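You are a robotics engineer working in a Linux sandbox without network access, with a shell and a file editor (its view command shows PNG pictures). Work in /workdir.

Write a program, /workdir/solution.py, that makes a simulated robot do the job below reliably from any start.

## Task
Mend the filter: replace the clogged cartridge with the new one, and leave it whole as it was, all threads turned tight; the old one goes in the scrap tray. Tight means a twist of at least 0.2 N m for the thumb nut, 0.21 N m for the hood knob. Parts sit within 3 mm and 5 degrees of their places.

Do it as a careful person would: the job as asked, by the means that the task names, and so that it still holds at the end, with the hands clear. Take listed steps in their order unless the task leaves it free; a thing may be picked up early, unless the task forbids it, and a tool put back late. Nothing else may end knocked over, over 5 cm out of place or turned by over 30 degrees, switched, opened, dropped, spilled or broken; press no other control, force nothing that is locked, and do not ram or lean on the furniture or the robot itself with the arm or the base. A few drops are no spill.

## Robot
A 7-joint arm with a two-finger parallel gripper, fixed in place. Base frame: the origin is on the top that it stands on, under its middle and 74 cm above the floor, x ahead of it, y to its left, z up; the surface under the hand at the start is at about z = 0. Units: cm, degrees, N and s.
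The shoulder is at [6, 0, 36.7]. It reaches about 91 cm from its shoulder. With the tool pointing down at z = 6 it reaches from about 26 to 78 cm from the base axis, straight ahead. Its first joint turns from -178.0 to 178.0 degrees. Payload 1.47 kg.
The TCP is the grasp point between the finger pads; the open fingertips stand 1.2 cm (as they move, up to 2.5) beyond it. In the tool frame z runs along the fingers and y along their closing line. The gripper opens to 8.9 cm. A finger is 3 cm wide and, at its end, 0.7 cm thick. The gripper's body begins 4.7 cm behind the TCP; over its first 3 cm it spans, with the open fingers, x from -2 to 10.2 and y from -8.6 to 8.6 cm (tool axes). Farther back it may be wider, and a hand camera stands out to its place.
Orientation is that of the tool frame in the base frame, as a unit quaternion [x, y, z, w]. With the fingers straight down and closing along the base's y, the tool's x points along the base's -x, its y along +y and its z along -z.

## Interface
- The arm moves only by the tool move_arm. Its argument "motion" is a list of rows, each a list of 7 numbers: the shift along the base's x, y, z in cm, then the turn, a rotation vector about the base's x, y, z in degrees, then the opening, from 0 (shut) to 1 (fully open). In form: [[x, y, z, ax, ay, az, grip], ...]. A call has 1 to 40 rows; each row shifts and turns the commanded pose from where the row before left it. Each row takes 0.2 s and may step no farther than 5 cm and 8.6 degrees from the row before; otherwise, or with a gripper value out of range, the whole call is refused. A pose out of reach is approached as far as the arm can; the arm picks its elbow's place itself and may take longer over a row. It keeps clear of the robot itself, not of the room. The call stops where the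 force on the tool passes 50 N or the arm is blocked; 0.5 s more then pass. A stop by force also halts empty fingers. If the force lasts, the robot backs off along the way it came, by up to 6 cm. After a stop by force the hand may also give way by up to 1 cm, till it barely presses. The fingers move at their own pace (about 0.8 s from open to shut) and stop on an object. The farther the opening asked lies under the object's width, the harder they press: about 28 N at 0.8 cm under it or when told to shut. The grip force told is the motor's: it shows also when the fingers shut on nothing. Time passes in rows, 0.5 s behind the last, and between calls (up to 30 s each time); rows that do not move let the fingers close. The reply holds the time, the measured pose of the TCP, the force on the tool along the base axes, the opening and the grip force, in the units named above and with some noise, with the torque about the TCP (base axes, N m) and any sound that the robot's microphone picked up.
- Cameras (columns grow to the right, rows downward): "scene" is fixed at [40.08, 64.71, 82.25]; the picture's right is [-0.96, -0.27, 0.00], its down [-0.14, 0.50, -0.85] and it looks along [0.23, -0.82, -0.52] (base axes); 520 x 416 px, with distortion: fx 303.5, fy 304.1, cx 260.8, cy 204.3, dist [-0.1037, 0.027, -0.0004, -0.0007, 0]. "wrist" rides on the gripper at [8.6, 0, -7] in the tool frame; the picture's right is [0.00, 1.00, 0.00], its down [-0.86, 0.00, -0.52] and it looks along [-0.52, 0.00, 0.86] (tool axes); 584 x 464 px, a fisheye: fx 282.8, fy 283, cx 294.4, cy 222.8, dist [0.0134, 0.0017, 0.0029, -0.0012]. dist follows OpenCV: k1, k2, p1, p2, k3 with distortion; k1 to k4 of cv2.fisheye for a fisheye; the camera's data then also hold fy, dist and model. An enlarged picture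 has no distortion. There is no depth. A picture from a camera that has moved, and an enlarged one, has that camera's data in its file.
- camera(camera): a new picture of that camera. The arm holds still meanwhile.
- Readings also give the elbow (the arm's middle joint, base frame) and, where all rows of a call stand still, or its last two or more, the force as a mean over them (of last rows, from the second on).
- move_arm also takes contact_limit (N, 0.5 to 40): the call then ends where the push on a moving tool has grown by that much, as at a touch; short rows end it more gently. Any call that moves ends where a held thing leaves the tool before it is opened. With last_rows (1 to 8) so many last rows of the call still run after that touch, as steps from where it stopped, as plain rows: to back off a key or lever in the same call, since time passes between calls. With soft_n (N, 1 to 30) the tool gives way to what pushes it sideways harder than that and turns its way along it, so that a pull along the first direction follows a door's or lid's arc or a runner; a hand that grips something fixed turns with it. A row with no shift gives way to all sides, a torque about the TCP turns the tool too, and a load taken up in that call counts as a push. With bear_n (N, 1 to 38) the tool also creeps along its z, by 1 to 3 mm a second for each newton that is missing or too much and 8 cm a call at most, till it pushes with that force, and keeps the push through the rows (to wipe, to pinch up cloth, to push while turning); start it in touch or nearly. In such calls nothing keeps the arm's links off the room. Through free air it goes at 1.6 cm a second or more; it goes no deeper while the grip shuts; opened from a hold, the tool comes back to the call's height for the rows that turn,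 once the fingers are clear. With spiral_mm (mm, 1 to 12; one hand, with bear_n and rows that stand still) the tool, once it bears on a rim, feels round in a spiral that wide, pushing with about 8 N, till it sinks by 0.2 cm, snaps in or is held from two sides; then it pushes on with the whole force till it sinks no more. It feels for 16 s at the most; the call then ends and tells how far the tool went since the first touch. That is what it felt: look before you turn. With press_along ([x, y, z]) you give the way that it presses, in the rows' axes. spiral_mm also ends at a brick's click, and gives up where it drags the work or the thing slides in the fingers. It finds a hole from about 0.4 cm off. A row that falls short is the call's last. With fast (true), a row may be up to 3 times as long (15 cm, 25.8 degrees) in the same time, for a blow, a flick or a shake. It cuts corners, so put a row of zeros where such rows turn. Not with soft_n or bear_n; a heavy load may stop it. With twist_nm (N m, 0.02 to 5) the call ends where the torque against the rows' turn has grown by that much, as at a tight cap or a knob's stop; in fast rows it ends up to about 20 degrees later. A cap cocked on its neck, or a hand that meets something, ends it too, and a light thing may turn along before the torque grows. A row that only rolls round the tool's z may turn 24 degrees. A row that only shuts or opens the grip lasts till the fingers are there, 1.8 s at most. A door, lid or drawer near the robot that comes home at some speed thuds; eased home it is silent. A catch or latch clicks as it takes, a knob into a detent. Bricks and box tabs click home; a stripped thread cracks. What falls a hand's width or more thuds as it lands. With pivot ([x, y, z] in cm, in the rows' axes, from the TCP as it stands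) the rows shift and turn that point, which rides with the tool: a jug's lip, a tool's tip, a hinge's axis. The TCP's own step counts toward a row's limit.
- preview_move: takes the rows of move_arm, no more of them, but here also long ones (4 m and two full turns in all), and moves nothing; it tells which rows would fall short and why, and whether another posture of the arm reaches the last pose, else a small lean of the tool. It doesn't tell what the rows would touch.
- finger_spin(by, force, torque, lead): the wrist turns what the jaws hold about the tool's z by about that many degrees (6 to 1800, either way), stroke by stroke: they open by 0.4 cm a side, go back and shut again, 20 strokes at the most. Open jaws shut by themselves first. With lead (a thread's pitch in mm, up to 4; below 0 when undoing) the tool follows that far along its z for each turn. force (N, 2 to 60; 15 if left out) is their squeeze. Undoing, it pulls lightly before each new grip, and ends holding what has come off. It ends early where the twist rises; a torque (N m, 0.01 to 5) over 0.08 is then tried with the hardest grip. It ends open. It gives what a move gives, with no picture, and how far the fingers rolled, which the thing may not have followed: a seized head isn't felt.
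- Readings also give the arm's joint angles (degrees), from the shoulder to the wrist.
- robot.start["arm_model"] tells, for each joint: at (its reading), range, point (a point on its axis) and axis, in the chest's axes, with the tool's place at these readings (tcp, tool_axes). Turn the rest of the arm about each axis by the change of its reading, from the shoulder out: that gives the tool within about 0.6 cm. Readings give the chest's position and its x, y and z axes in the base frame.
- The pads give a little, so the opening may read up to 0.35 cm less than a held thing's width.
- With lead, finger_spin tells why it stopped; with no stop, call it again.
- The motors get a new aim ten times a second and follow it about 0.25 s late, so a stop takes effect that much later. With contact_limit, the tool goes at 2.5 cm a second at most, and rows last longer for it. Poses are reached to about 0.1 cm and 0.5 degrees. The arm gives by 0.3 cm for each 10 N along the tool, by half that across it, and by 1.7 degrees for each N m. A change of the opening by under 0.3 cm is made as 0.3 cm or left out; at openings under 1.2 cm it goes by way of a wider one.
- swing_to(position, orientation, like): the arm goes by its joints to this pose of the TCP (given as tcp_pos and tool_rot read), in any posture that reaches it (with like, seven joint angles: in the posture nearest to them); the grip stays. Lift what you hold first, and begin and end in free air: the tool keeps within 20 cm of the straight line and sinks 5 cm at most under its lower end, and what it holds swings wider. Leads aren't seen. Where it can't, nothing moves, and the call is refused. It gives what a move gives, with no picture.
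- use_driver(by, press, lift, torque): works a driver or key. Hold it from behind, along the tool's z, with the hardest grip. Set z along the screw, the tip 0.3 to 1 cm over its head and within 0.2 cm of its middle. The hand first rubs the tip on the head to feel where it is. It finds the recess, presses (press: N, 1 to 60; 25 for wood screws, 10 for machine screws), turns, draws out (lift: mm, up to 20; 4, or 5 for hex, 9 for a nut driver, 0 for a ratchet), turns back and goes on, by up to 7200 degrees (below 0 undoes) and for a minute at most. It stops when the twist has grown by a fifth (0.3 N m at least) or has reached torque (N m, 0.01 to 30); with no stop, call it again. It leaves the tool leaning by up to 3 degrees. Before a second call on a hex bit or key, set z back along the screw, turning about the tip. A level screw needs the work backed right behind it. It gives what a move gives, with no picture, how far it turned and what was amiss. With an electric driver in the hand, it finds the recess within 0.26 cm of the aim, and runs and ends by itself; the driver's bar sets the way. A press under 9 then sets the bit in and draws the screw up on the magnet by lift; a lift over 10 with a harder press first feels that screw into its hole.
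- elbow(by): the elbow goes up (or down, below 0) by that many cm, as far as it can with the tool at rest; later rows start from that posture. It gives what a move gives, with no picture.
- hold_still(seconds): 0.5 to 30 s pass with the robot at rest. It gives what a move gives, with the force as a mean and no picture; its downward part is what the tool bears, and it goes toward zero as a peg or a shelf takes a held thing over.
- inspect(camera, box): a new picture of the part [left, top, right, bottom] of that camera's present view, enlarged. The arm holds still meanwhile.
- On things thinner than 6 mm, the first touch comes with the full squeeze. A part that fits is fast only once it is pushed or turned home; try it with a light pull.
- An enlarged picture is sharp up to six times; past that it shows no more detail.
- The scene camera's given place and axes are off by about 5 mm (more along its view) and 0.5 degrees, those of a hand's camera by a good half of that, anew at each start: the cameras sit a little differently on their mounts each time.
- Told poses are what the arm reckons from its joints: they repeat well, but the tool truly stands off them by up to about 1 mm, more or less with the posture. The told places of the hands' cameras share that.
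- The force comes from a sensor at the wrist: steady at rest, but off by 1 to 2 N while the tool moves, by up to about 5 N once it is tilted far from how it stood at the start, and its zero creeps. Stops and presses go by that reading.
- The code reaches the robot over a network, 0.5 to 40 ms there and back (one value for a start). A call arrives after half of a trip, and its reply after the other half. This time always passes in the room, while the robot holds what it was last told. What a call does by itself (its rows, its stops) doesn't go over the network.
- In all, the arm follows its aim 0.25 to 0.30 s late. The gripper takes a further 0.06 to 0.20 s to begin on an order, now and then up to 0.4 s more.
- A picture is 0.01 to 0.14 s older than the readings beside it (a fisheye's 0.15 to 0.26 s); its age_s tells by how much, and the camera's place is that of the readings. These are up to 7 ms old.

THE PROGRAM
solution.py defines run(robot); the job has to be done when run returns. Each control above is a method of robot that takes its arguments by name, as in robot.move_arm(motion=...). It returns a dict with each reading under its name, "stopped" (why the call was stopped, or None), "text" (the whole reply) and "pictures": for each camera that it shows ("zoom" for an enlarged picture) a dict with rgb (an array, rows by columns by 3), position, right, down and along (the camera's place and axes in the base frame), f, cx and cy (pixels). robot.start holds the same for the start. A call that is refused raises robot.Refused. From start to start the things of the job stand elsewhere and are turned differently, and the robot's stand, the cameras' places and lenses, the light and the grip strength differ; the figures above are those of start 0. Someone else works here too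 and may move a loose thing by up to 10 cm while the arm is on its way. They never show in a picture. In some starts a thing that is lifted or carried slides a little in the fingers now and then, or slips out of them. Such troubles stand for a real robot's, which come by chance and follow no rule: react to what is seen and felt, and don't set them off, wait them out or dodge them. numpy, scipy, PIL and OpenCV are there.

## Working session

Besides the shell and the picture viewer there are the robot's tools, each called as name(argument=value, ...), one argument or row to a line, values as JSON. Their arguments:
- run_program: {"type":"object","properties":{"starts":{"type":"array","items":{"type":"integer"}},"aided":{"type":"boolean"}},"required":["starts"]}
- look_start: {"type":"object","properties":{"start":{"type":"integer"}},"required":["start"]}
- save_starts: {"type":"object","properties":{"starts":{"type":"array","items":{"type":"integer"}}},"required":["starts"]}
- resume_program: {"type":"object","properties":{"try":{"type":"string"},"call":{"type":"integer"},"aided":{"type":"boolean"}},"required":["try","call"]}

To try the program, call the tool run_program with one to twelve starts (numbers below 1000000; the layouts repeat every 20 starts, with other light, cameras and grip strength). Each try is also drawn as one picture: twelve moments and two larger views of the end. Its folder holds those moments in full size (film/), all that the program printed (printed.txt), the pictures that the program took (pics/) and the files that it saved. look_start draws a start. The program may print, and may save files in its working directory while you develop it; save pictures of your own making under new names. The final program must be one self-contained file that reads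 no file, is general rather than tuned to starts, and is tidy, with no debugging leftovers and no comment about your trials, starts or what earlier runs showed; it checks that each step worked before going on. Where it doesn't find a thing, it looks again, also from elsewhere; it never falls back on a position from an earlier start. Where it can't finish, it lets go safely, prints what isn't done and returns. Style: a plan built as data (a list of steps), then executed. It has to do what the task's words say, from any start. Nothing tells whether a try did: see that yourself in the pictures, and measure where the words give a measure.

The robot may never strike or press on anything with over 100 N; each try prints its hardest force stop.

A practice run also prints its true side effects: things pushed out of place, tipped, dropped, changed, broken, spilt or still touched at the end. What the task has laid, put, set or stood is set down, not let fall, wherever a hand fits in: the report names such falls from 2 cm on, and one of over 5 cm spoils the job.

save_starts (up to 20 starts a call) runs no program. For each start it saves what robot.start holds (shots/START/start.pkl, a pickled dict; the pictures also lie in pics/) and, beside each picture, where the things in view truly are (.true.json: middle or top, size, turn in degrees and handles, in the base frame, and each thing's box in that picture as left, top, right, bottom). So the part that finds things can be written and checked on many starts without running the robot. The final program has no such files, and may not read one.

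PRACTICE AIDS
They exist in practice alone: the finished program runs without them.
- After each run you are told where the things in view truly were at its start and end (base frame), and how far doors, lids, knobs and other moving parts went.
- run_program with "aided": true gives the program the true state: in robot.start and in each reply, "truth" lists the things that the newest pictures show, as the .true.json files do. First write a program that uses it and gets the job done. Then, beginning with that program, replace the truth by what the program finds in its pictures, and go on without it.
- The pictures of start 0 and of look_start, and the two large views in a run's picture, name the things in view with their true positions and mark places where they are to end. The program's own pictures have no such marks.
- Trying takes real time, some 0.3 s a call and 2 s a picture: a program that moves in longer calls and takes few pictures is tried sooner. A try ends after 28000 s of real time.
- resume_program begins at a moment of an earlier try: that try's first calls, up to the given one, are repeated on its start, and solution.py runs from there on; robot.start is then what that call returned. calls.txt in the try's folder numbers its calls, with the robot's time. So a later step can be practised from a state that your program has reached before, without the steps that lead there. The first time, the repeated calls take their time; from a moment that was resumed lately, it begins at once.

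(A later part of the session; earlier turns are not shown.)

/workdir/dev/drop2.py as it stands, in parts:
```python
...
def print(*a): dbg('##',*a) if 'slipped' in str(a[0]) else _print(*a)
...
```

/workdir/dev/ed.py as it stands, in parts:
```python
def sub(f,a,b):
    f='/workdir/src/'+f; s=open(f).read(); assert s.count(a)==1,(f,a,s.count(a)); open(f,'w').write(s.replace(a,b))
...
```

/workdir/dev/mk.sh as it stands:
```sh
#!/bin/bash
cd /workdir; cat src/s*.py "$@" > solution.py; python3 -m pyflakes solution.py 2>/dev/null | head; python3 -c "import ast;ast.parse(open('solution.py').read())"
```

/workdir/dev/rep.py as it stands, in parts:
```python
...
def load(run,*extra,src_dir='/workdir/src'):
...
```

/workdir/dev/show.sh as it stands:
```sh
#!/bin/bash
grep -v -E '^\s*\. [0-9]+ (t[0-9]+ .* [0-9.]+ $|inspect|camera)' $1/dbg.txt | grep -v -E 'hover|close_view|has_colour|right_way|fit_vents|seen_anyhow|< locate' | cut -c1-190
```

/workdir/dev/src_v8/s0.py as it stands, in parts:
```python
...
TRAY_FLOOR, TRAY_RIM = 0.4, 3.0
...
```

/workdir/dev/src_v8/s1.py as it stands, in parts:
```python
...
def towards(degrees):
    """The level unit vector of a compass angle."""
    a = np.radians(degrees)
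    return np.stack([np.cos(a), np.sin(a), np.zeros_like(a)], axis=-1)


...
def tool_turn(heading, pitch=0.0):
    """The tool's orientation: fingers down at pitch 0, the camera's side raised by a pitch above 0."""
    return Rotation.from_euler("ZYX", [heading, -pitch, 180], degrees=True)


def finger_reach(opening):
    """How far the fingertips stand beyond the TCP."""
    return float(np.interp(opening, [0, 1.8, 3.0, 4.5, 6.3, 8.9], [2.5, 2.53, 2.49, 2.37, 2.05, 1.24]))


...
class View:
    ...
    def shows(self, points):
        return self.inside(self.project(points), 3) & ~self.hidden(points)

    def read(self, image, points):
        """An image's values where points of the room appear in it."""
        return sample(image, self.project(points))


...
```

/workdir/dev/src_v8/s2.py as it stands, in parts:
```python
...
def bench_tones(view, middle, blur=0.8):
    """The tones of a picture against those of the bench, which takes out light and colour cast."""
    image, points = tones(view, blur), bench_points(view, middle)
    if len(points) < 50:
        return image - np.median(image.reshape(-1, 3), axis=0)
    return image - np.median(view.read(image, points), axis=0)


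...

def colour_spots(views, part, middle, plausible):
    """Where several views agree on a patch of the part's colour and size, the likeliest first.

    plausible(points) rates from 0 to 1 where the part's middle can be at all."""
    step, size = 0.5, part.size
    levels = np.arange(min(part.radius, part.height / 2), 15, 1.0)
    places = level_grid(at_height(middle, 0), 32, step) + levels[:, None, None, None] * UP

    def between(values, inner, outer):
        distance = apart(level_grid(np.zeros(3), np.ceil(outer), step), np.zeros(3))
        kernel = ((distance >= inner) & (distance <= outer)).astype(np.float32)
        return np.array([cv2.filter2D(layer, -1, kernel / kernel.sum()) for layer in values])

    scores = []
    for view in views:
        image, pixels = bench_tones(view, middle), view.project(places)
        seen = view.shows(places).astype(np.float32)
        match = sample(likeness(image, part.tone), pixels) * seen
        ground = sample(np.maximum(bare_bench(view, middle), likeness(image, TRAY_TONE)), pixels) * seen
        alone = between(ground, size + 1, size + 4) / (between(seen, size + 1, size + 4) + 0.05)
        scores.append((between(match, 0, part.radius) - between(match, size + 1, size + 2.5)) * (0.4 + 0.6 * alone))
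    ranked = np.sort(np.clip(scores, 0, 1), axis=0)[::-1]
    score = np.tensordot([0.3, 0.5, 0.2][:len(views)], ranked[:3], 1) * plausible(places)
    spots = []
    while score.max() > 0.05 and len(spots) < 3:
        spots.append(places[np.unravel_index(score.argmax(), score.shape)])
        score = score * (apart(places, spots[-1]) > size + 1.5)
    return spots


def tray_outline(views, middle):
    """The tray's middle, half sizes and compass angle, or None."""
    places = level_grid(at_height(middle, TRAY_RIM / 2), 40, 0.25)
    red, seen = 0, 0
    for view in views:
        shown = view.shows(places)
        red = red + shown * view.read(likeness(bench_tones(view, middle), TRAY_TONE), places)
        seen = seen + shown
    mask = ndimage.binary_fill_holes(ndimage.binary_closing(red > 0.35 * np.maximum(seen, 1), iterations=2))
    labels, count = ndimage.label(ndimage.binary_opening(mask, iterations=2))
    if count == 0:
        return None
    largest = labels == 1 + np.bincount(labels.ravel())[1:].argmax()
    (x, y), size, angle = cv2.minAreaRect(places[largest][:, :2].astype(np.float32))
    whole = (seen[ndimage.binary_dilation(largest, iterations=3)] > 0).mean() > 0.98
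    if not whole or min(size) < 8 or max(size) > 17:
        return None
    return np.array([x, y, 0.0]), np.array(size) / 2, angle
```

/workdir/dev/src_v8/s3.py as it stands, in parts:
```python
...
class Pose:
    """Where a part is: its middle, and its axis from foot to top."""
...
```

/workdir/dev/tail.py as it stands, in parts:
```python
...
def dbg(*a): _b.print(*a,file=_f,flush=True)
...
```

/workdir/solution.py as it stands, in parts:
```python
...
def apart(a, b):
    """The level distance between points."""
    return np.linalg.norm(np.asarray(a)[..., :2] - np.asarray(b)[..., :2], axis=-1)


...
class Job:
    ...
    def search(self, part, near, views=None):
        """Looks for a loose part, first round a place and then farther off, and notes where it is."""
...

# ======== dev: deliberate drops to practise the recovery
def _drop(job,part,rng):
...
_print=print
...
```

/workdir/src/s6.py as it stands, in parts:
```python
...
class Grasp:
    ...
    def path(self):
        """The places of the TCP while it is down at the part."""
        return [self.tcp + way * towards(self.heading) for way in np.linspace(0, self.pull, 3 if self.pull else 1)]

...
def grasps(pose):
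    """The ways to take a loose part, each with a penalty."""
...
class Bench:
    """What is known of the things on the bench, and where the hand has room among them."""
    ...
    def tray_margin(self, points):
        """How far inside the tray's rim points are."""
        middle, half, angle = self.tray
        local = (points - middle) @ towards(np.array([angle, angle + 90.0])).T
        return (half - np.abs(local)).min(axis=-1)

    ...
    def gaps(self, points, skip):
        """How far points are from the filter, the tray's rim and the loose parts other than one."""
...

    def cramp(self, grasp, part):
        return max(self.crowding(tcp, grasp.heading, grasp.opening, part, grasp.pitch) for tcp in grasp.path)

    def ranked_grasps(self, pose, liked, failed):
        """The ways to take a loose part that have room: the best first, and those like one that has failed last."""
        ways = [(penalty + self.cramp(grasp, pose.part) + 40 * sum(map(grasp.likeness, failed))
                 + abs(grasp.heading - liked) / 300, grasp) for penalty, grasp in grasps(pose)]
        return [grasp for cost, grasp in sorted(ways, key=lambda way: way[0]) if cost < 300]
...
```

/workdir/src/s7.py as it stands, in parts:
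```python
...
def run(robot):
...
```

View /workdir/runs/067_start301/film.png

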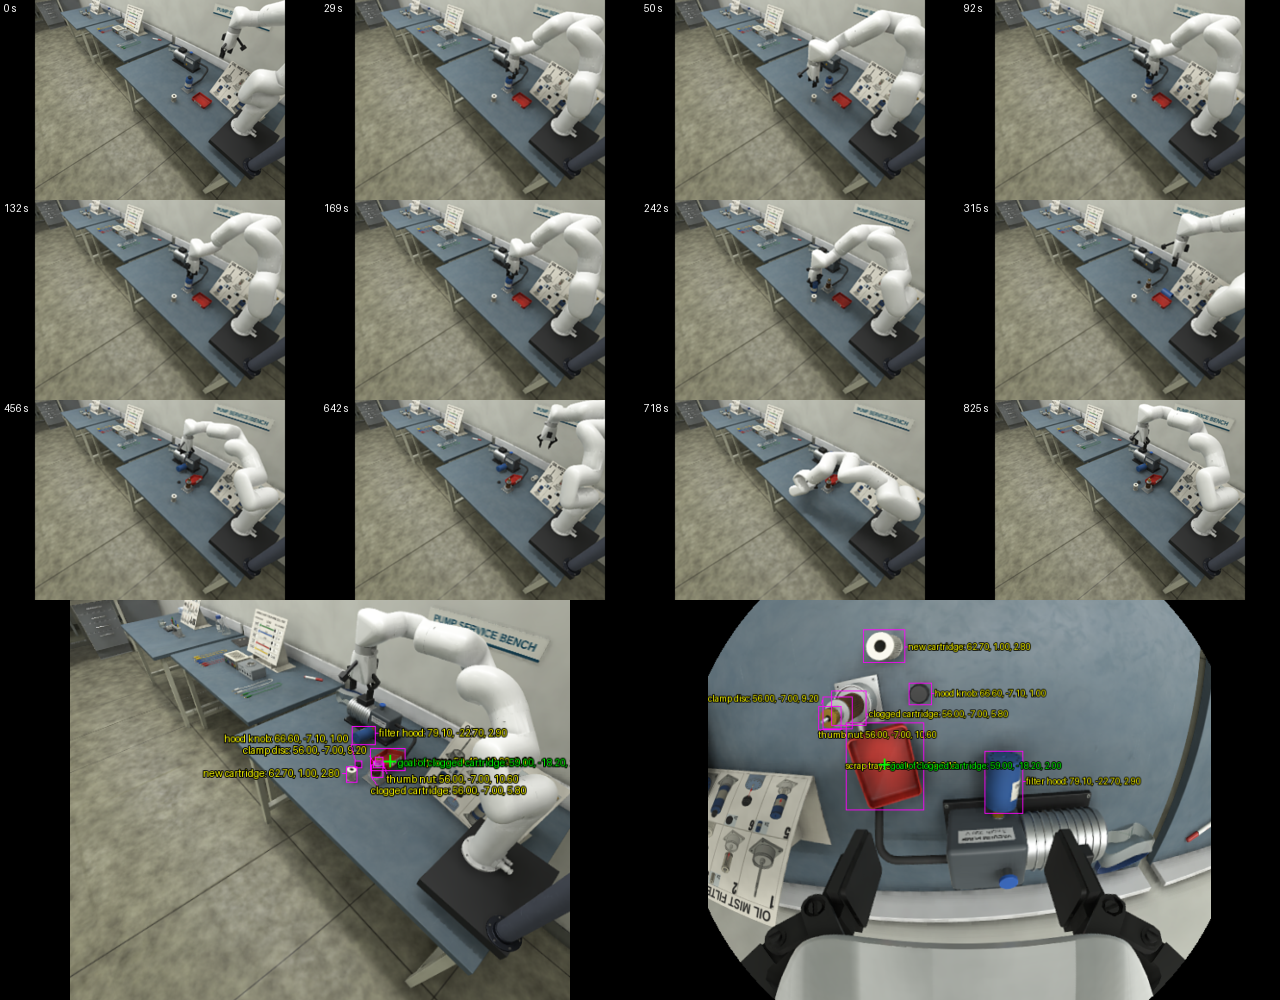

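```bash
cd /workdir && dev/show.sh runs/067_start305 | sed -n '/@@ drop new/,/@@ FAILED/p' | grep -v -E 'contact_limit=6 $|> locate|every row' | cut -c1-150 | head -70; echo; dev/show.sh runs/067_start311 | sed -n '/@@ drop/,/@@ FAILED/p' | grep -v -E 'contact_limit=6 $|> locate|every row' | cut -c1-150 | head -70
```

```text
@@ drop new cartridge
> fetch new cartridge -16.94
    > seen_standing new cartridge [ 60.27 -17.02   2.68]
      = fit_shifted (tridge@[ 60.8  -17.96   0.  ] lean 0/0, 0.84, 153)
    < seen_standing tridge@[ 60.8  -17.96   0.  ] lean 0/0
  > reach_for new cartridge grasp [ 60.8 -18.    6. ] h-16 w4.0 p0 turn0
    . 602 t1073 [60.84, -17.97, 6.01] h-16 p-0.0 F [-0.2, 0.2, -0.2] Tz 0.0 o 5.17 0.0 contact_limit=5 
  < reach_for True
. 607 t1082 [53.79, -26.13, 26.04] h57 p28.8 F [0.5, -0.5, -0.6] Tz 0.05 o 8.84 0.0  heard: thud
> recover new cartridge
## The new cartridge slipped out of the fingers; looking for it.
  > find_again new cartridge
    > search new cartridge [ 53.87 -26.17  26.05]
         TRUTH new cartridge [41.7, -35.5, 2.0] yaw 106.0 tilt 90
         TRUTH scrap tray [29.3, -10.4, 1.5] yaw 180.0 tilt 0
      = colour_spots ([ 41.37 -35.17   2.  ], [ 48.87 -14.17   2.  ], [ 44.37 -15.17   2.  ])
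        = recognise (tridge@[ 39.06 -36.16   2.1 ] lean 90/16, 0.81)
    < search tridge@[ 39.06 -36.16   2.1 ] lean 90/16
> choose_parking new cartridge
  = parking ([ 54.11 -18.72   0.  ], -19.08)
< choose_parking ([ 54.11 -18.72   0.  ], -19.08)
> fetch new cartridge -70.37
      = recognise (tridge@[ 39.03 -36.22   2.15] lean 89/16, 0.82)
  > reach_for new cartridge grasp [ 42.5 -35.2   3.2] h16 w4.0 p-19 turn89
    . 653 t1161 [42.55, -35.23, 6.8] h15 p-18.8 F [0.1, 0.8, -0.2] Tz 0.02 o 5.17 0.1 contact_limit=5 stopped in row 31: the force on the tool changed
  < reach_for False
      = recognise (tridge@[ 44.34 -34.74   1.87] lean 89/-164, 0.80)
  > reach_for new cartridge grasp [ 41.6 -35.    2.6] h-80 w5.9 p35 turn0
    . 672 t1191 [41.6, -35.04, 9.69] h-81 p34.7 F [-2.0, 1.1, 0.0] Tz 0.07 o 7.13 0.1 contact_limit=5 stopped in row 25: the force on the tool changed
  < reach_for False
      = recognise (tridge@[ 39.03 -36.17   2.1 ] lean 89/16, 0.83)
  > reach_for new cartridge grasp [ 42.3 -35.3   3. ] h-170 w4.6 p35 turn0
    . 693 t1227 [42.31, -35.28, 7.29] h-171 p35.0 F [0.7, 0.3, -1.1] Tz 0.0 o 5.63 0.0 contact_limit=5 stopped in row 29: the force on the tool change
  < reach_for False
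      = recognise (tridge@[ 44.29 -34.71   2.22] lean 90/-165, 0.76)
  > reach_for new cartridge grasp [ 40.8 -33.    4.5] h-70 w5.8 p35 turn0
    . 715 t1265 [40.75, -32.95, 5.12] h-71 p35.2 F [-3.1, 1.2, 0.1] Tz 0.06 o 6.95 0.1 contact_limit=5 stopped in row 34: the force on the tool change
  < reach_for False
      = recognise (tridge@[ 39.04 -36.16   2.11] lean 89/16, 0.79)
  > reach_for new cartridge grasp [ 43.2 -35.    3.6] h16 w4.0 p0 turn0
    . 731 t1301 [43.22, -35.08, 5.42] h16 p0.3 F [-0.3, 0.3, -0.4] Tz -0.01 o 5.17 0.0 contact_limit=5 stopped in row 34: the force on the tool change
  < reach_for False
      = recognise (tridge@[ 44.33 -34.72   1.88] lean 89/-164, 0.82)
  > reach_for new cartridge grasp [ 42.7 -33.8   3.3] h-120 w6.7 p35 turn0
    . 749 t1332 [42.66, -33.73, 10.68] h-120 p34.9 F [-0.2, 0.6, -0.8] Tz 0.02 o 7.83 0.1 contact_limit=5 stopped in row 23: the force on the tool cha
  < reach_for False
      = recognise (tridge@[ 44.38 -34.64   2.03] lean 90/-165, 0.80)
  > reach_for new cartridge grasp [ 41.9 -34.4   2.7] h80 w6.7 p0 turn0
    . 765 t1367 [41.94, -34.38, 10.67] h80 p0.0 F [-1.1, 0.6, 0.3] Tz 0.0 o 7.83 0.0 contact_limit=5 stopped in row 23: the force on the tool changed 
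  < reach_for False
      = recognise (tridge@[ 44.54 -34.65   2.52] lean 89/-164, 0.65)
  > reach_for new cartridge grasp [ 44.  -34.7   4.3] h-160 w4.3 p35 turn0
    . 783 t1401 [43.96, -34.64, 10.45] h-160 p34.9 F [0.0, 0.5, -0.9] Tz -0.01 o 5.57 0.0 contact_limit=5 stopped in row 24: the force on the tool cha
  < reach_for False
      = recognise (tridge@[ 39.01 -36.14   2.1 ] lean 89/16, 0.82)
  > reach_for new cartridge grasp [ 42.5 -35.2   3.1] h16 w4.0 p-19 turn89
    . 805 t1440 [42.51, -35.17, 6.82] h16 p-19.0 F [0.0, 1.4, 0.3] Tz 0.04 o 5.17 0.1 contact_limit=5 stopped in row 30: the force on the tool changed
  < reach_for False
      = recognise (tridge@[ 39.08 -36.26   2.07] lean 91/16, 0.81)
  > reach_for new cartridge grasp [ 41.8 -36.    2.7] h-80 w5.9 p35 turn0
    . 825 t1472 [41.78, -36.02, 10.4] h-80 p35.1 F [-1.0, 1.0, -0.6] Tz 0.04 o 7.15 0.1 contact_limit=5 stopped in row 23: the force on the tool chang
  < reach_for False
      = recognise (tridge@[ 39.05 -36.14   2.01] lean 89/16, 0.83)
  > reach_for new cartridge grasp [ 42.3 -34.6   2.8] h50 w6.4 p0 turn0
    . 842 t1508 [42.46, -34.7, 10.85] h49 p-0.1 F [-1.1, 0.4, 1.4] Tz -0.02 o 7.57 0.6 contact_limit=5 stopped in row 23: the force on the tool change
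  < reach_for False
      = recognise (tridge@[ 44.43 -34.74   1.96] lean 90/-164, 0.63)
  > reach_for new cartridge grasp [ 41.8 -34.    4.1] h-90 w6.4 p35 turn0
    . 858 t1536 [41.81, -33.94, 9.24] h-91 p34.9 F [-1.7, 2.1, 0.1] Tz 0.09 o 7.57 0.0 contact_limit=5 stopped in row 26: the force on the tool change
  < reach_for False

@@ drop filter hood
> fetch filter hood -16.05
    > seen_standing filter hood [ 53.8  -26.36   4.55]
    < seen_standing r hood@[ 53.81 -26.4    0.  ] lean 0/0
  > reach_for filter hood grasp [ 53.8 -26.4   8.5] h-16 w5.8 p0 turn0
    . 161 t238 [53.84, -26.44, 8.41] h-16 p0.1 F [0.0, 0.4, -0.5] Tz 0.01 o 6.99 0.0 contact_limit=5 
  < reach_for True
. 166 t247 [53.27, -30.02, 25.99] h-90 p19.6 F [-0.1, 0.4, -0.4] Tz 0.0 o 8.87 0.0  heard: thud
> recover filter hood
## The filter hood slipped out of the fingers; looking for it.
  > find_again filter hood
    > search filter hood [ 53.28 -30.08  25.97]
         TRUTH filter hood [54.2, -41.5, 2.9] yaw -177.0 tilt 90
      = colour_spots ([ 53.28 -39.08   2.9 ], [ 53.28 -45.58   2.9 ])
        = recognise (r hood@[ 53.25 -42.66   4.55] lean 90/87, 0.26)
        = recognise (r hood@[ 58.15 -34.8    2.91] lean 57/167, 0.24)
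        = recognise (r hood@[ 54.18 -50.68   3.2 ] lean 68/88, 0.17)
      = colour_spots ([ 53.05 -41.59   2.9 ], [ 52.05 -35.59   5.9 ], [ 53.05 -49.09   2.9 ])
        = recognise (r hood@[ 54.13 -37.2    3.01] lean 90/-89, 0.47)
    < search r hood@[ 54.13 -37.2    3.01] lean 90/-89
> choose_parking filter hood
  = parking ([ 52.8  -25.13   0.  ], -15.45)
< choose_parking ([ 52.8  -25.13   0.  ], -15.45)
> fetch filter hood -88.53
      = recognise (r hood@[ 53.61 -45.05   2.  ] lean 51/127, 0.11)
    > search filter hood [ 54.25 -41.75   3.04]
      = colour_spots ([ 53.75 -38.75   2.9 ], [ 53.75 -45.75   2.9 ], [ 72.75 -51.25   5.9 ])
        = recognise (r hood@[ 55.39 -40.07   6.67] lean 119/-178, 0.30)
        = recognise (r hood@[ 54.09 -37.13   2.92] lean 91/-89, 0.47)
        = recognise (r hood@[ 54.76 -35.35   8.47] lean 91/-92, 0.23)
        = recognise (r hood@[ 52.02 -52.85   8.09] lean 90/83, 0.10)
             TRUTH safety goggles [102.0, -56.0, 3.7] yaw -168.0 tilt 1
        = recognise (r hood@[ 69.91 -58.65   9.62] lean 91/91, 0.23)
      = colour_spots ([ 52.55 -41.09   2.9 ], [ 53.55 -35.09   5.9 ], [ 53.05 -49.09   2.9 ])
        = recognise (r hood@[ 54.15 -37.23   2.92] lean 88/-90, 0.42)
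        = recognise (r hood@[ 53.19 -35.08   5.03] lean 90/-90, 0.24)
        = recognise (r hood@[ 54.1  -37.21   3.01] lean 90/-89, 0.47)
        = recognise (r hood@[ 48.98 -37.16   7.49] lean 121/-21, 0.16)
        = recognise (r hood@[ 49.84 -47.29   9.66] lean 109/5, 0.11)
      = colour_spots ([ 53.01 -30.34   5.9 ])
        = recognise (r hood@[ 54.48 -35.8    2.64] lean 90/112, 0.03)
      = colour_spots ([ 51.3  -38.05   2.9 ], [ 56.8  -35.05   5.9 ], [ 51.3  -46.55   2.9 ])
        = recognise (r hood@[ 54.91 -43.51   4.22] lean 63/145, 0.19)
        = recognise (r hood@[ 57.02 -34.1   10.31] lean 139/147, 0.07)
        = recognise (r hood@[ 57.67 -45.74   6.88] lean 119/168, 0.05)
      = colour_spots ([ 49.8  -40.63   5.9 ], [ 55.8  -42.13   2.9 ], [ 48.8  -34.63   5.9 ])
        = recognise (r hood@[ 45.46 -41.54   3.26] lean 35/0, 0.16)
        = recognise (r hood@[ 54.18 -37.12   3.06] lean 91/-89, 0.45)
    < search r hood@[ 54.18 -37.12   3.06] lean 91/-89
      = recognise (r hood@[ 54.09 -35.19   4.99] lean 91/-98, 0.15)
    > search filter hood [ 54.3  -41.67   2.98]
      = colour_spots ([ 53.3  -39.17   2.9 ], [ 53.8  -45.67   2.9 ], [ 72.8  -51.17   5.9 ])
        = recognise (r hood@[ 53.85 -35.45   3.82] lean 88/-91, 0.11)
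        = recognise (r hood@[ 52.91 -50.01   2.58] lean 61/79, 0.14)
        = recognise (r hood@[ 68.07 -58.42   8.66] lean 89/84, 0.18)
      = colour_spots ([ 52.55 -41.59   2.9 ], [ 53.55 -35.59   5.9 ], [ 53.05 -49.09   2.9 ])
        = recognise (r hood@[ 54.15 -37.21   3.04] lean 90/-88, 0.42)
        = recognise (r hood@[ 53.75 -35.21   5.36] lean 91/-92, 0.23)
        = recognise (r hood@[ 55.92 -34.64  10.81] lean 148/166, 0.11)
        = recognise (r hood@[ 54.55 -42.61   7.21] lean 121/-91, 0.10)
      = colour_spots ([ 53.01 -30.34   5.9 ])
        = recognise (r hood@[ 58.36 -32.51   5.13] lean 60/165, 0.28)
      = colour_spots ([ 55.3  -37.55   3.9 ], [ 49.8  -40.55   2.9 ], [ 51.3  -46.55   2.9 ])
        = recognise (r hood@[ 55.26 -41.68  10.38] lean 55/48, 0.05)
        = recognise (r hood@[ 52.47 -34.43   8.07] lean 91/-105, 0.09)
        = recognise (r hood@[ 52.92 -47.07   9.6 ] lean 162/40, 0.09)
## FAILED filter hood practice time-out
@@ FAILED filter hood practice time-out
@@ drop new cartridge
> fetch new cartridge -130.36
```

```bash
cd /workdir && grep -c 'pull_out' runs/067*/dbg.txt | tr '\n' ' '; echo; grep -h '@@ \(ok\|FAILED\)' runs/067*/dbg.txt | cut -c1-70 | sed 's/ [0-9]*$//' | sort | uniq -c; for s in 300 302 303 304 305 306 307 308 309 310 311; do echo == $s; dev/show.sh runs/067_start$s | sed -n '/@@ drop/,$p' | grep -E -A6 'pull_out' | grep -v -E 'contact_limit=6 $|> locate|every row' | cut -c1-150 | head -12; done
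python3 - <<'E'
exec(open('/workdir/dev/ed.py').read())
sub('s6.py','''    def cramp(self, grasp, part):
        return max(''','''    def cramp(self, grasp, part):
        """The crowding of a grasp. It is ruled out if the fingers would take the tray's wall between them."""
        tips = [[0, side * (grasp.opening / 2 + 0.3), finger_reach(grasp.opening)] for side in (-1, 1)]
        tips = grasp.tcp + tool_turn(grasp.heading, grasp.pitch).apply(tips)
        if tips[0, 2] < TRAY_RIM + 0.5 and self.tray_margin(tips).prod() < 0:
            return np.inf
        return max(''')
E
grep -n 'cramp' src/*.py
```

```text
runs/067_start300/dbg.txt:0 runs/067_start301/dbg.txt:0 runs/067_start302/dbg.txt:0 runs/067_start303/dbg.txt:0 runs/067_start304/dbg.txt:0 runs/067_start305/dbg.txt:0 runs/067_start306/dbg.txt:0 runs/067_start307/dbg.txt:0 runs/067_start308/dbg.txt:0 runs/067_start309/dbg.txt:0 runs/067_start310/dbg.txt:0 runs/067_start311/dbg.txt:0 
      1 @@ FAILED filter hood practice time-out
      2 @@ FAILED filter hood the filter hood could not be picked up upright
      6 @@ FAILED filter hood the filter hood was not found
      1 @@ FAILED new cartridge the new cartridge could not be picked up uprig
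      1 @@ FAILED new cartridge the new cartridge was not found
     10 @@ ok filter hood
     10 @@ ok new cartridge
== 300
== 302
== 303
== 304
== 305
== 306
== 307
== 308
== 309
== 310
== 311
src/s6.py:180:    def cramp(self, grasp, part):
src/s6.py:190:        ways = [(penalty + self.cramp(grasp, pose.part) + 40 * sum(map(grasp.likeness, failed))
src/s6.py:239:                    then = [self.cramp(grasp, part) for grasp in righting_grasps(left)] if lean(left.axis) > 45 else [0]
```

```bash
cd /workdir && echo "def dbg(*a): pass" > /tmp/d.py && cat > /tmp/r3.py <<'E'
import sys; sys.path.insert(0,'/workdir/dev'); from rep import *
M,rob=load('/workdir/runs/067_start301','/tmp/d.py','/workdir/dev/drop2.py')
class Stop(BaseException): pass
old=M.Bench.ranked_grasps
def hook(self,pose,liked,failed):
    if pose.upright: return old(self,pose,liked,failed)
    print(self.tray)
    ways=sorted([(pen+self.cramp(g,pose.part),pen,i,g) for i,(pen,g) in enumerate(M.grasps(pose))])
    for k,(c,pen,_,g) in enumerate(ways):
        if k<5 or g.purpose!='move': print(np.round(c),round(pen),np.round(g.tcp,1),round(g.heading),g.pitch,g.purpose,round(g.width,1),round(g.pull,1))
    raise Stop
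M.Bench.ranked_grasps=hook
try: M.run(rob)
except Stop: pass
E
python3 /tmp/r3.py | tail -15
```

```text
Done: find the filter
Done: find the scrap tray and the new cartridge
Done: take off the hood knob
Done: take off the hood
(array([39.14645386, -5.66522408,  0.        ]), array([5.125, 6.875]), 90.0)
inf 0 [ 41.7 -13.4   4.2] 0 -20.0 turn 5.8 0.0
inf 11 [ 40.9 -13.4   4. ] 2 0.0 move 6.1 0.0
inf 14 [ 40.9 -13.4   3.8] -8 0.0 move 7.0 0.0
inf 15 [ 40.9 -13.4   5. ] 2 0.0 move 6.1 0.0
inf 16 [ 40.9 -13.4   3.6] -168 0.0 move 7.5 0.0
inf 20 [ 44.2 -13.4   4.4] 0 0.0 pull 5.8 6.4
inf 20 [ 37.5 -13.4   4.4] 0 0.0 pull 5.8 -6.4
inf 27 [ 43.6 -13.4   4.2] 0 35.0 pull 5.8 6.4
inf 27 [ 36.9 -13.4   4.2] 0 35.0 pull 5.8 -6.4
```

```bash
cd /workdir && python3 - <<'E'
import glob,re,collections,os
c=collections.Counter(); n=0; ns=0
for d in sorted(glob.glob('runs/*_start*')):
    if int(d[5:8])<30 or not os.path.exists(d+'/solution.py'): continue
    s=open(d+'/solution.py').read()
    if '======== dev:' in s or 'PLAN = [' not in s: continue
    t=open(d+'/printed.txt').read() if os.path.exists(d+'/printed.txt') else ''
    k=re.findall(r'The (.*?) slipped',t); n+=1; ns+=bool(k); c.update(k)
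    if 'Stopped' in t: print(d,k,re.search('Stopped: (.*?)\. Not',t)[1])
print(n,ns,c)
E
dev/mk.sh dev/tail.py dev/drop.py; sed -i 's/^DROPS=.*/DROPS=[NEW,HOOD,NUT,NEW,HOOD]/' solution.py; tail -12 solution.py
```

```text
runs/039_start98 [] the hood knob could not be gripped on the filter
runs/044_start144 [] the knob keeps dragging the hood round
runs/063_start243 ['filter hood'] the filter hood could not be picked up upright
165 33 Counter({'thumb nut': 14, 'filter hood': 13, 'clamp disc': 6, 'hood knob': 5, 'clogged cartridge': 4, 'new cartridge': 2})
            _T0[0]=1e9; job.withdraw(); job.arm.go(pitch=0.0)
_print=print
def print(*a): dbg('##',*a) if 'slipped' in str(a[0]) else _print(*a)
DROPS=[NEW,HOOD,NUT,NEW,HOOD]
PLAN=PLAN[:6]+[('drops',_drops)]

_T0=[1e9]
_lk=Arm.look
def _lk2(self):
    if self.reading['clock']>_T0[0]+900: raise Trouble('practice time-out')
    return _lk(self)
Arm.look=_lk2<stdin>:9: SyntaxWarning: invalid escape sequence '\.'
```

run_program(
  starts=[312,313,314,315,316,317,318,319],
  aided=true,
)

```text
start 312: the program ran to its end; ended at 1521 s after 909 calls; force stops 0; side effects: mf nut on the floor; picture: runs/068_start312/film.png
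truly, at the start (base frame, cm): new cartridge middle [75.4, 11.6, 2.8], turned 16.0 degrees; filter hood middle [56.0, -2.0, 7.6], turned 180.0 degrees; hood knob middle [56.0, -2.0, 13.1], turned 180.0 degrees; scrap top [39.5, -0.5, 0.4], turned 180.0 degrees
truly, at the end (base frame, cm): new cartridge middle [91.4, 11.7, 2.0], turned -70.0 degrees; clamp disc middle [61.9, 8.4, 0.7], turned -178.0 degrees; filter hood middle [66.6, -2.1, 4.6], turned -116.0 degrees; hood knob middle [51.8, 14.4, 1.0], turned -18.0 degrees; clogged cartridge middle [56.0, -2.1, 5.8], turned -170.0 degrees; scrap top [39.5, -0.5, 0.4], turned 180.0 degrees; scrap tray middle [39.5, -0.5, 1.5], turned 180.0 degrees
FAILED new cartridge the new cartridge could not be picked up upright
FAILED thumb nut the thumb nut was not found
FAILED new cartridge the new cartridge could not be picked up upright

start 313: the program ran to its end; ended at 1502 s after 881 calls; force stops 0; side effects: none; picture: runs/068_start313/film.png
truly, at the start (base frame, cm): new cartridge middle [62.4, -5.4, 2.8], turned 96.0 degrees; filter hood middle [51.0, 3.0, 7.6], turned 180.0 degrees; hood knob middle [51.0, 3.0, 13.1], turned 180.0 degrees; scrap top [34.5, 4.5, 0.4], turned 180.0 degrees; leaflet middle [25.2, -23.7, 13.3], turned -177.0 degrees
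truly, at the end (base frame, cm): new cartridge middle [98.4, 12.4, 2.0], turned -9.0 degrees; clamp disc middle [44.9, -6.7, 0.7], turned 159.0 degrees; filter hood middle [53.0, 13.4, 4.6], turned -159.0 degrees; thumb nut middle [59.1, -4.0, 0.7], turned -97.0 degrees; hood knob middle [63.0, 6.8, 1.0], turned -32.0 degrees; clogged cartridge middle [51.0, 3.0, 5.8], turned -179.0 degrees; scrap top [34.4, 4.5, 0.4], turned 179.0 degrees; scrap tray middle [34.4, 4.5, 1.5], turned 179.0 degrees
FAILED new cartridge the new cartridge was not found
Stopped: Part(name='new cartridge', tone=(0.6, 0.23, 0.0), height=5.5, drums=((2.0, 0, 5.5),), rings=((0.84, 5.5), (0.84, 0)), width=4.0, hold=6.0, seat=3.0, pitch=0.0, tight=0.0). Not done: drops.

start 314: the program ran to its end; ended at 1142 s after 720 calls; force stops 0; side effects: none; picture: runs/068_start314/film.png
truly, at the start (base frame, cm): new cartridge middle [56.1, -15.2, 2.8], turned -157.0 degrees; filter hood middle [46.0, -7.0, 7.6], turned 180.0 degrees; hood knob middle [46.0, -7.0, 13.1], turned 180.0 degrees; scrap top [29.5, -5.5, 0.4], turned 180.0 degrees; leaflet middle [24.4, -41.8, 13.3], turned -172.0 degrees; scrap tray middle [29.5, -5.5, 1.5], turned 180.0 degrees
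truly, at the end (base frame, cm): new cartridge middle [57.3, -11.1, 2.8], turned 170.0 degrees; clamp disc middle [38.3, -16.1, 0.7], turned -178.0 degrees; filter hood middle [40.3, 8.6, 4.6], turned -149.0 degrees; thumb nut middle [56.4, -3.3, 0.7], turned 51.0 degrees; hood knob middle [48.9, 7.6, 1.0], turned -53.0 degrees; clogged cartridge middle [46.0, -6.9, 5.8], turned -178.0 degrees; scrap top [29.5, -5.5, 0.4], turned 180.0 degrees; scrap tray middle [29.5, -5.5, 1.5], turned 180.0 degrees

start 315: the program ran to its end; ended at 1588 s after 943 calls; force stops 0; side effects: none; picture: runs/068_start315/film.png
truly, at the start (base frame, cm): new cartridge middle [69.3, 15.8, 2.8], turned 120.0 degrees; filter hood middle [56.0, -2.0, 7.6], turned 180.0 degrees; hood knob middle [56.0, -2.0, 13.1], turned 180.0 degrees; scrap top [39.5, -0.5, 0.4], turned 180.0 degrees
truly, at the end (base frame, cm): new cartridge middle [70.7, -4.6, 2.8], turned 44.0 degrees; clamp disc middle [41.0, 10.6, 0.7], turned -179.0 degrees; filter hood middle [62.2, 14.8, 4.6], turned 44.0 degrees; thumb nut middle [64.0, -8.8, 0.7], turned 109.0 degrees; hood knob middle [64.0, 2.7, 1.0], turned -38.0 degrees; clogged cartridge middle [56.0, -2.0, 5.8], turned -179.0 degrees; scrap top [39.5, -0.5, 0.4], turned 180.0 degrees; scrap tray middle [39.5, -0.5, 1.5], turned 180.0 degrees

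start 316: the program ran to its end; ended at 1712 s after 1029 calls; force stops 0; side effects: mf cartridge on the floor; mf nut on the floor; picture: runs/068_start316/film.png
truly, at the start (base frame, cm): new cartridge middle [49.2, -17.9, 2.8], turned 161.0 degrees; filter hood middle [46.0, -7.0, 7.6], turned 180.0 degrees; hood knob middle [46.0, -7.0, 13.1], turned 180.0 degrees; scrap top [29.5, -5.5, 0.4], turned 180.0 degrees
truly, at the end (base frame, cm): clamp disc middle [38.4, -16.2, 0.7], turned -179.0 degrees; filter hood middle [55.1, -12.2, 4.6], turned -109.0 degrees; hood knob middle [44.2, 3.3, 1.0], turned 149.0 degrees; clogged cartridge middle [46.0, -7.0, 5.8], turned -179.0 degrees; scrap top [29.5, -5.5, 0.4], turned 180.0 degrees; scrap tray middle [29.5, -5.5, 1.5], turned 180.0 degrees
FAILED thumb nut the thumb nut was not found
FAILED new cartridge the new cartridge was not found

start 317: the program ran to its end; ended at 1199 s after 725 calls; force stops 0; side effects: none; picture: runs/068_start317/film.png
truly, at the start (base frame, cm): new cartridge middle [41.9, -16.3, 2.8], turned 125.0 degrees; filter hood middle [51.0, -7.0, 7.6], turned 180.0 degrees; hood knob middle [51.0, -7.0, 13.1], turned 180.0 degrees; scrap top [34.5, -5.5, 0.4], turned 180.0 degrees; scrap tray middle [34.5, -5.5, 1.5], turned 180.0 degrees; leaflet middle [32.7, -42.1, 13.3], turned 173.0 degrees
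truly, at the end (base frame, cm): new cartridge middle [35.8, -30.5, 1.9], turned -82.0 degrees; clamp disc middle [59.7, -17.5, 0.7], turned -179.0 degrees; filter hood middle [42.3, -17.3, 4.6], turned 40.0 degrees; thumb nut middle [61.4, -7.2, 0.7], turned 49.0 degrees; hood knob middle [52.8, 3.3, 1.0], turned -33.0 degrees; clogged cartridge middle [51.0, -7.0, 5.8], turned -179.0 degrees; scrap top [34.5, -5.5, 0.4], turned 180.0 degrees; scrap tray middle [34.5, -5.5, 1.5], turned 180.0 degrees
FAILED new cartridge the new cartridge was not found
Stopped: Part(name='new cartridge', tone=(0.6, 0.23, 0.0), height=5.5, drums=((2.0, 0, 5.5),), rings=((0.84, 5.5), (0.84, 0)), width=4.0, hold=6.0, seat=3.0, pitch=0.0, tight=0.0). Not done: drops.

start 318: the program ran to its end; ended at 1441 s after 857 calls; force stops 0; side effects: none; picture: runs/068_start318/film.png
truly, at the start (base frame, cm): new cartridge middle [68.8, -24.4, 2.8], turned -30.0 degrees; filter hood middle [56.0, -17.0, 7.6], turned 180.0 degrees; hood knob middle [56.0, -17.0, 13.1], turned 180.0 degrees; scrap top [39.5, -15.5, 0.4], turned 180.0 degrees; scrap tray middle [39.5, -15.5, 1.5], turned 180.0 degrees
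truly, at the end (base frame, cm): new cartridge middle [66.0, -20.7, 2.8], turned -124.0 degrees; clamp disc middle [45.0, -4.7, 0.7], turned -177.0 degrees; filter hood middle [63.6, -30.1, 4.6], turned 16.0 degrees; thumb nut middle [65.1, -11.8, 0.7], turned 54.0 degrees; hood knob middle [64.9, -5.7, 1.0], turned -72.0 degrees; clogged cartridge middle [56.0, -17.0, 5.8], turned -178.0 degrees; scrap top [39.5, -15.5, 0.4], turned 180.0 degrees; scrap tray middle [39.5, -15.5, 1.5], turned 180.0 degrees

start 319: the program ran to its end; ended at 1529 s after 907 calls; force stops 0; side effects: mf nut on the floor; mf hood on the floor; picture: runs/068_start319/film.png
truly, at the start (base frame, cm): new cartridge middle [65.1, -0.1, 2.8], turned 126.0 degrees; filter hood middle [46.0, -17.0, 7.6], turned 180.0 degrees; hood knob middle [46.0, -17.0, 13.1], turned 180.0 degrees; scrap top [29.5, -15.5, 0.4], turned 180.0 degrees
truly, at the end (base frame, cm): new cartridge middle [49.5, -7.2, 2.8], turned -130.0 degrees; clamp disc middle [38.4, -26.3, 0.7], turned 153.0 degrees; filter hood middle [-1.7, 138.0, -71.1], turned -159.0 degrees; hood knob middle [54.9, -22.5, 1.0], turned -56.0 degrees; clogged cartridge middle [46.0, -17.0, 5.8], turned -179.0 degrees; scrap top [29.5, -15.5, 0.4], turned 180.0 degrees; scrap tray middle [29.5, -15.5, 1.5], turned 180.0 degrees
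FAILED filter hood the filter hood was not found
FAILED thumb nut the thumb nut was not found
Stopped: Part(name='filter hood', tone=(-0.25, -0.68, -0.02), height=9.1, drums=((2.9, 0, 9.0),), rings=((0.37, 9.1), (2.9, 8.62), (2.7, 0)), width=5.8, hold=8.5, seat=3.0, pitch=0.0, tight=0.0). Not done: drops.
```

```bash
cd /workdir && grep -h '@@ \(ok\|FAILED\)' runs/068*/dbg.txt | cut -c1-70 | sed 's/ [0-9]*$//' | sort | uniq -c; grep -c pull_out runs/068*/dbg.txt | tr '\n' ' '; grep -l Traceback runs/068*/dbg.txt
```

```text
      1 @@ FAILED filter hood the filter hood was not found
      2 @@ FAILED new cartridge the new cartridge could not be picked up uprig
      3 @@ FAILED new cartridge the new cartridge was not found
      3 @@ FAILED thumb nut the thumb nut was not found
     12 @@ ok filter hood
      9 @@ ok new cartridge
      5 @@ ok thumb nut
runs/068_start312/dbg.txt:0 runs/068_start313/dbg.txt:0 runs/068_start314/dbg.txt:1 runs/068_start315/dbg.txt:0 runs/068_start316/dbg.txt:0 runs/068_start317/dbg.txt:0 runs/068_start318/dbg.txt:0 runs/068_start319/dbg.txt:0 
```

```bash
cd /workdir && dev/show.sh runs/068_start314 | grep -B6 -A14 'pull_out' | grep -v -E 'contact_limit=6 $|> locate|every row' | cut -c1-140; echo ======; dev/show.sh runs/068_start317 | sed -n '/@@ drop new/,/@@ FAILED/p' | grep -v -E 'contact_limit=6 $|> locate|every row' | cut -c1-120 | sed -n 8,45p; python3 - <<'E'
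import pickle,cv2,numpy as np,re
REC=pickle.load(open('/workdir/runs/068_start317/rec.pkl','rb'))
L=open('/workdir/runs/068_start317/dbg.txt').read().split('@@ FAILED')[0].split('@@ drop new')[-1]
n=[int(x) for x in re.findall(r'\. (\d+) camera',L)]
t=[cv2.imdecode(REC[i][2]['pictures']['wrist']['rgb'],1)[:,:,::-1] for i in n[:3]+n[3:9:2]]
cv2.imwrite('/tmp/m.png',cv2.resize(np.vstack([np.hstack(t[:3]),np.hstack(t[3:6])]),None,fx=.75,fy=.75,interpolation=cv2.INTER_AREA))
E
```

```text
  > reach_for filter hood grasp [51.5 -0.3  4.1] h108 w5.8 p0 turn0
    . 646 t1014 [51.48, -0.28, 4.07] h108 p-0.1 F [-0.9, -0.4, 0.9] Tz -0.02 o 7.0 0.0 contact_limit=5 
  < reach_for True
  > pull_out r hood@[51.11  0.86  2.96] lean 90/-72 grasp [51.5 -0.3  4.1] h108 w5.8 p0 turn0
           TRUTH filter hood [50.6, 2.6, 2.9] yaw -162.0 tilt 90
           TRUTH thumb nut [56.4, -3.3, 0.7] yaw 51.0 tilt 0
           TRUTH hood knob [48.8, 7.9, 1.0] yaw -53.0 tilt 0
      = recognise (r hood@[49.17  6.94  2.75] lean 88/-71, 0.62)
  > reach_for filter hood grasp [50.9  1.9  3.9] h-71 w5.8 p-18 turn88
    . 683 t1076 [50.89, 1.93, 3.86] h-71 p-17.8 F [-1.7, -0.6, 0.2] Tz -0.11 o 7.0 0.2 contact_limit=5 
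  < reach_for True
  > turn_over r hood@[49.17  6.94  2.75] lean 88/-71 grasp [50.9  1.9  3.9] h-71 w5.8 p-18 turn88
======
  < reach_for True
> recover new cartridge
## The new cartridge slipped out of the fingers; looking for it.
  > find_again new cartridge
    > search new cartridge [49.07 -9.95 21.09]
         TRUTH new cartridge [35.8, -30.5, 1.9] yaw -82.0 tilt 90
      = colour_spots ([48.57 -4.95  2.  ], [52.57 -9.95  2.  ], [ 58.07 -15.45   4.  ])
        = recognise (tridge@[52.32 -7.1   1.14] lean 34/167, 0.33)
        = recognise (tridge@[52.01 -6.26  1.66] lean 67/-128, 0.19)
        = recognise (tridge@[ 59.68 -17.52   0.26] lean 16/35, 0.28)
      = colour_spots ([52.75 -4.2   2.  ], [61.75 -3.7   4.  ], [57.75 29.3   4.  ])
        = recognise (tridge@[51.04 -6.91  6.28] lean 104/86, 0.35)
        = recognise (tridge@[58.89 -6.36  2.38] lean 91/2, 0.25)
        = recognise (tridge@[61.44 30.88  8.72] lean 115/174, 0.24)
      = colour_spots ([54.84 -5.74  3.  ], [ 61.34 -15.24   3.  ], [50.34 -2.74  2.  ])
        = recognise (tridge@[51.12 -6.79  6.38] lean 108/-0, 0.49)
        = recognise (tridge@[51.   -6.98  8.42] lean 180/0, 0.82)
        = recognise (tridge@[ 63.76 -19.28   7.61] lean 66/97, 0.14)
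        = recognise (tridge@[49.93 -4.69  2.59] lean 116/115, 0.24)
      = colour_spots ([47.21 -7.29  3.  ], [ 56.71 -17.79   4.  ], [ 19.21 -27.79   4.  ])
        = recognise (tridge@[40.81 -7.35  2.27] lean 70/1, 0.38)
        = recognise (tridge@[ 57.26 -17.98  12.18] lean 124/-4, 0.24)
        = recognise (tridge@[ 18.37 -31.61   2.54] lean 87/92, 0.30)
## FAILED new cartridge the new cartridge was not found
@@ FAILED new cartridge the new cartridge was not found
@@ drop new cartridge
> fetch new cartridge 43.49
## Stopped: Part(name='new cartridge', tone=(0.6, 0.23, 0.0), height=5.5, drums=((2.0, 0, 5.5),), rings=((0.84, 5.5), (0
> withdraw
```

View /tmp/m.png

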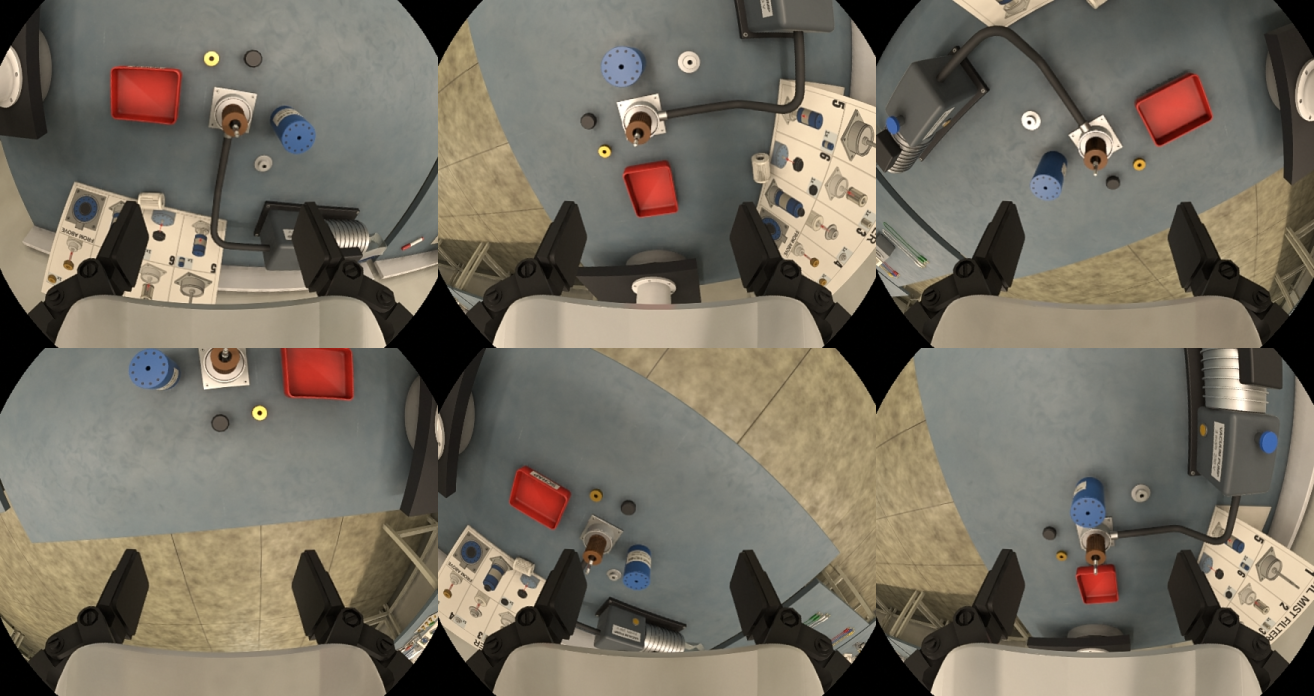

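```bash
cd /workdir && cat > /tmp/r4.py <<'E'
import sys,re; sys.path.insert(0,'/workdir/dev'); from rep import *
run=sys.argv[1]
sol=open(run+'/solution.py').read()
open('/tmp/x.py','w').write('def dbg(*a): pass\n'+sol[sol.index('# ======== dev: deliberate'):].replace('_print(*a)','None'))
M,rob=load(run,'/tmp/x.py')
class Stop(BaseException): pass
old=M.colour_spots; T={}
src=open('/workdir/src/s2.py').read(); src=src[src.index('def colour_spots'):src.index('def tray_outline')].replace('len(spots) < 3','len(spots) < 8').replace('def colour_spots','def cs8'); exec(src,M.__dict__)
REC=pickle.load(open(run+'/rec.pkl','rb'))
def hook(views,part,middle,pl):
    for r in REC[:rob.i+1]:
        if isinstance(r[2],dict):
            for t in r[2].get('truth') or []:
                if 'centre' in t: T[t['name']]=np.array(t['centre'])
    ax=T['clogged cartridge']
    def pl2(p): return pl(p)*np.where((M.apart(p,ax)<3+min(part.radius,part.height/2))&(p[...,2]<3.2),0.3,1)
    rank=lambda L:next((i for i,g in enumerate(L) if M.apart(g,T[part.name])<part.size+1),None)
    print(run[-3:],part.name,T[part.name],'rank old',rank(M.cs8(views,part,middle,pl)),'new',rank(M.cs8(views,part,middle,pl2)),flush=True)
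    return old(views,part,middle,pl)
M.colour_spots=hook
try: M.run(rob)
except Stop: pass
E
nproc; for s in 314 315 317 318; do timeout 560 python3 /tmp/r4.py runs/068_start$s > /tmp/r4_$s.txt 2>&1 & done; wait; cat /tmp/r4_31?.txt | cut -c1-120
```

```text
2
Done: find the filter
Stopped: 'clogged cartridge'. Not done: find the scrap tray and the new cartridge; take off the hood knob; take off the 
```

```bash
cd /workdir && sed -i "s/ax=T\['clogged cartridge'\]/ax=T.get('clogged cartridge',T['filter hood'])/" /tmp/r4.py && (time OMP_NUM_THREADS=1 OPENBLAS_NUM_THREADS=1 timeout 540 python3 -u /tmp/r4.py runs/068_start317 2>&1 | cut -c1-120 | head -30)
```

```text
317 new cartridge [ 41.9 -16.3   2.8] rank old 0 new 0
317 new cartridge [ 35.8 -30.5   1.9] rank old None new None
317 new cartridge [ 35.8 -30.5   1.9] rank old None new None
317 new cartridge [ 35.8 -30.5   1.9] rank old None new None
317 new cartridge [ 35.8 -30.5   1.9] rank old None new None
317 filter hood [59.9  2.2  2.9] rank old 0 new 0
317 thumb nut [31.8 17.5  0.7] rank old 0 new 0
real	2m42.321s
user	2m50.084s
sys	0m2.649s
```

```bash
cd /workdir && python3 - <<'E'
s=open('/tmp/r4.py').read()
s=s.replace("    return old(views,part,middle,pl)","""    if part is M.NEW and T[part.name][1]<-25:
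        p=T[part.name][None]; print('plausible',pl(p), 'no prior',rank(M.cs8(views,part,middle,lambda q:1.0*(M.apart(q,p[0])<3))))
        for v in views: print(v.shows(p), np.round(v.read(M.bench_tones(v,middle),p+np.array([[0,0,0],[1,0,0],[-1,0,0],[0,1,0]])),2).tolist())
        pickle.dump([(v.picture,v.level,(v.tcp,v.tool,v.opening),v.pos,v.axes) for v in views],open('/tmp/v317_%d.pkl'%rob.i,'wb'))
        raise Stop
    return old(views,part,middle,pl)""")
open('/tmp/r5.py','w').write(s)
E
OMP_NUM_THREADS=1 timeout 500 python3 -u /tmp/r5.py runs/068_start317 2>&1 | cut -c1-160 | head
```

```text
317 new cartridge [ 41.9 -16.3   2.8] rank old 0 new 0
317 new cartridge [ 35.8 -30.5   1.9] rank old None new None
plausible [0.] no prior 0
[ True] [[0.550000011920929, 0.23999999463558197, 0.0], [0.5699999928474426, 0.23999999463558197, 0.009999999776482582], [0.5199999809265137, 0.25, 0.0], [0.620
[ True] [[0.5, 0.23999999463558197, 0.009999999776482582], [0.7099999785423279, 0.20000000298023224, 0.009999999776482582], [0.46000000834465027, 0.239999994635
[False] [[0.4399999976158142, 0.20999999344348907, 0.0], [0.3700000047683716, 0.23000000417232513, 0.009999999776482582], [0.3199999928474426, 0.170000001788139
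```

```bash
cd /workdir && python3 - <<'E'
s=open('/tmp/r5.py').read()
s=s.replace("        raise Stop\n    return old","""        b=pl.__closure__[0].cell_contents; b=b if hasattr(b,'room') else None
        print('gaps',[(z,round(float(b.room.gaps(p*[1,1,0]+z*M.UP)[0]),1)) for z in (0,1,2,5,9,13,18,25)])
        u=b.room.unseen; v0=b.room.voxels[0,0,0]; i=int(round(p[0,0]-v0[0]))
        print('   '+''.join('%d'%(abs(int(round(v0[1]+j)))%10) for j in range(5,35)),v0[1]+5)
        for z in range(28,-1,-2): print('%2d '%z+''.join('#' if u[i,j,z] else '.' for j in range(5,35)))
        pose=M.Pose(M.NEW,p[0],M.towards(np.array(8.0)))
        ways=sorted([(pen+b.cramp(g,pose.part),pen,i,g) for i,(pen,g) in enumerate(M.grasps(pose))])
        for c,pen,_,g in ways[:4]: print(np.round(c),round(pen),np.round(g.tcp,1),round(g.heading),g.pitch,g.purpose,round(g.width,1))
        raise Stop
    return old""")
open('/tmp/r6.py','w').write(s)
E
OMP_NUM_THREADS=1 timeout 500 python3 -u /tmp/r6.py runs/068_start317 2>&1 | cut -c1-130 | sed -n '7,40p'
```

```text
gaps [(0, 1.8), (1, 1.3), (2, 1.1), (5, -0.6), (9, -2.2), (13, -2.5), (18, -2.5), (25, -2.5)]
   765432109876543210987654321098 -47.01636040452354
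28 ##########################....
26 #########################.....
24 #########################.....
22 ########################......
20 ########################......
18 #######################.......
16 #######################.......
14 ######################........
12 ######################........
10 #####################.........
 8 ####################..........
 6 ###################...........
 4 ##################............
 2 ################..............
 0 ###############...............
721.0 31 [ 35.4 -27.9   4.2] -80 35.0 move 5.6
722.0 35 [ 35.8 -28.    4.1] -90 35.0 move 6.0
753.0 40 [ 36.3 -28.1   4. ] -100 35.0 move 6.5
808.0 36 [ 35.  -28.1   4.1] -70 35.0 move 6.2
```

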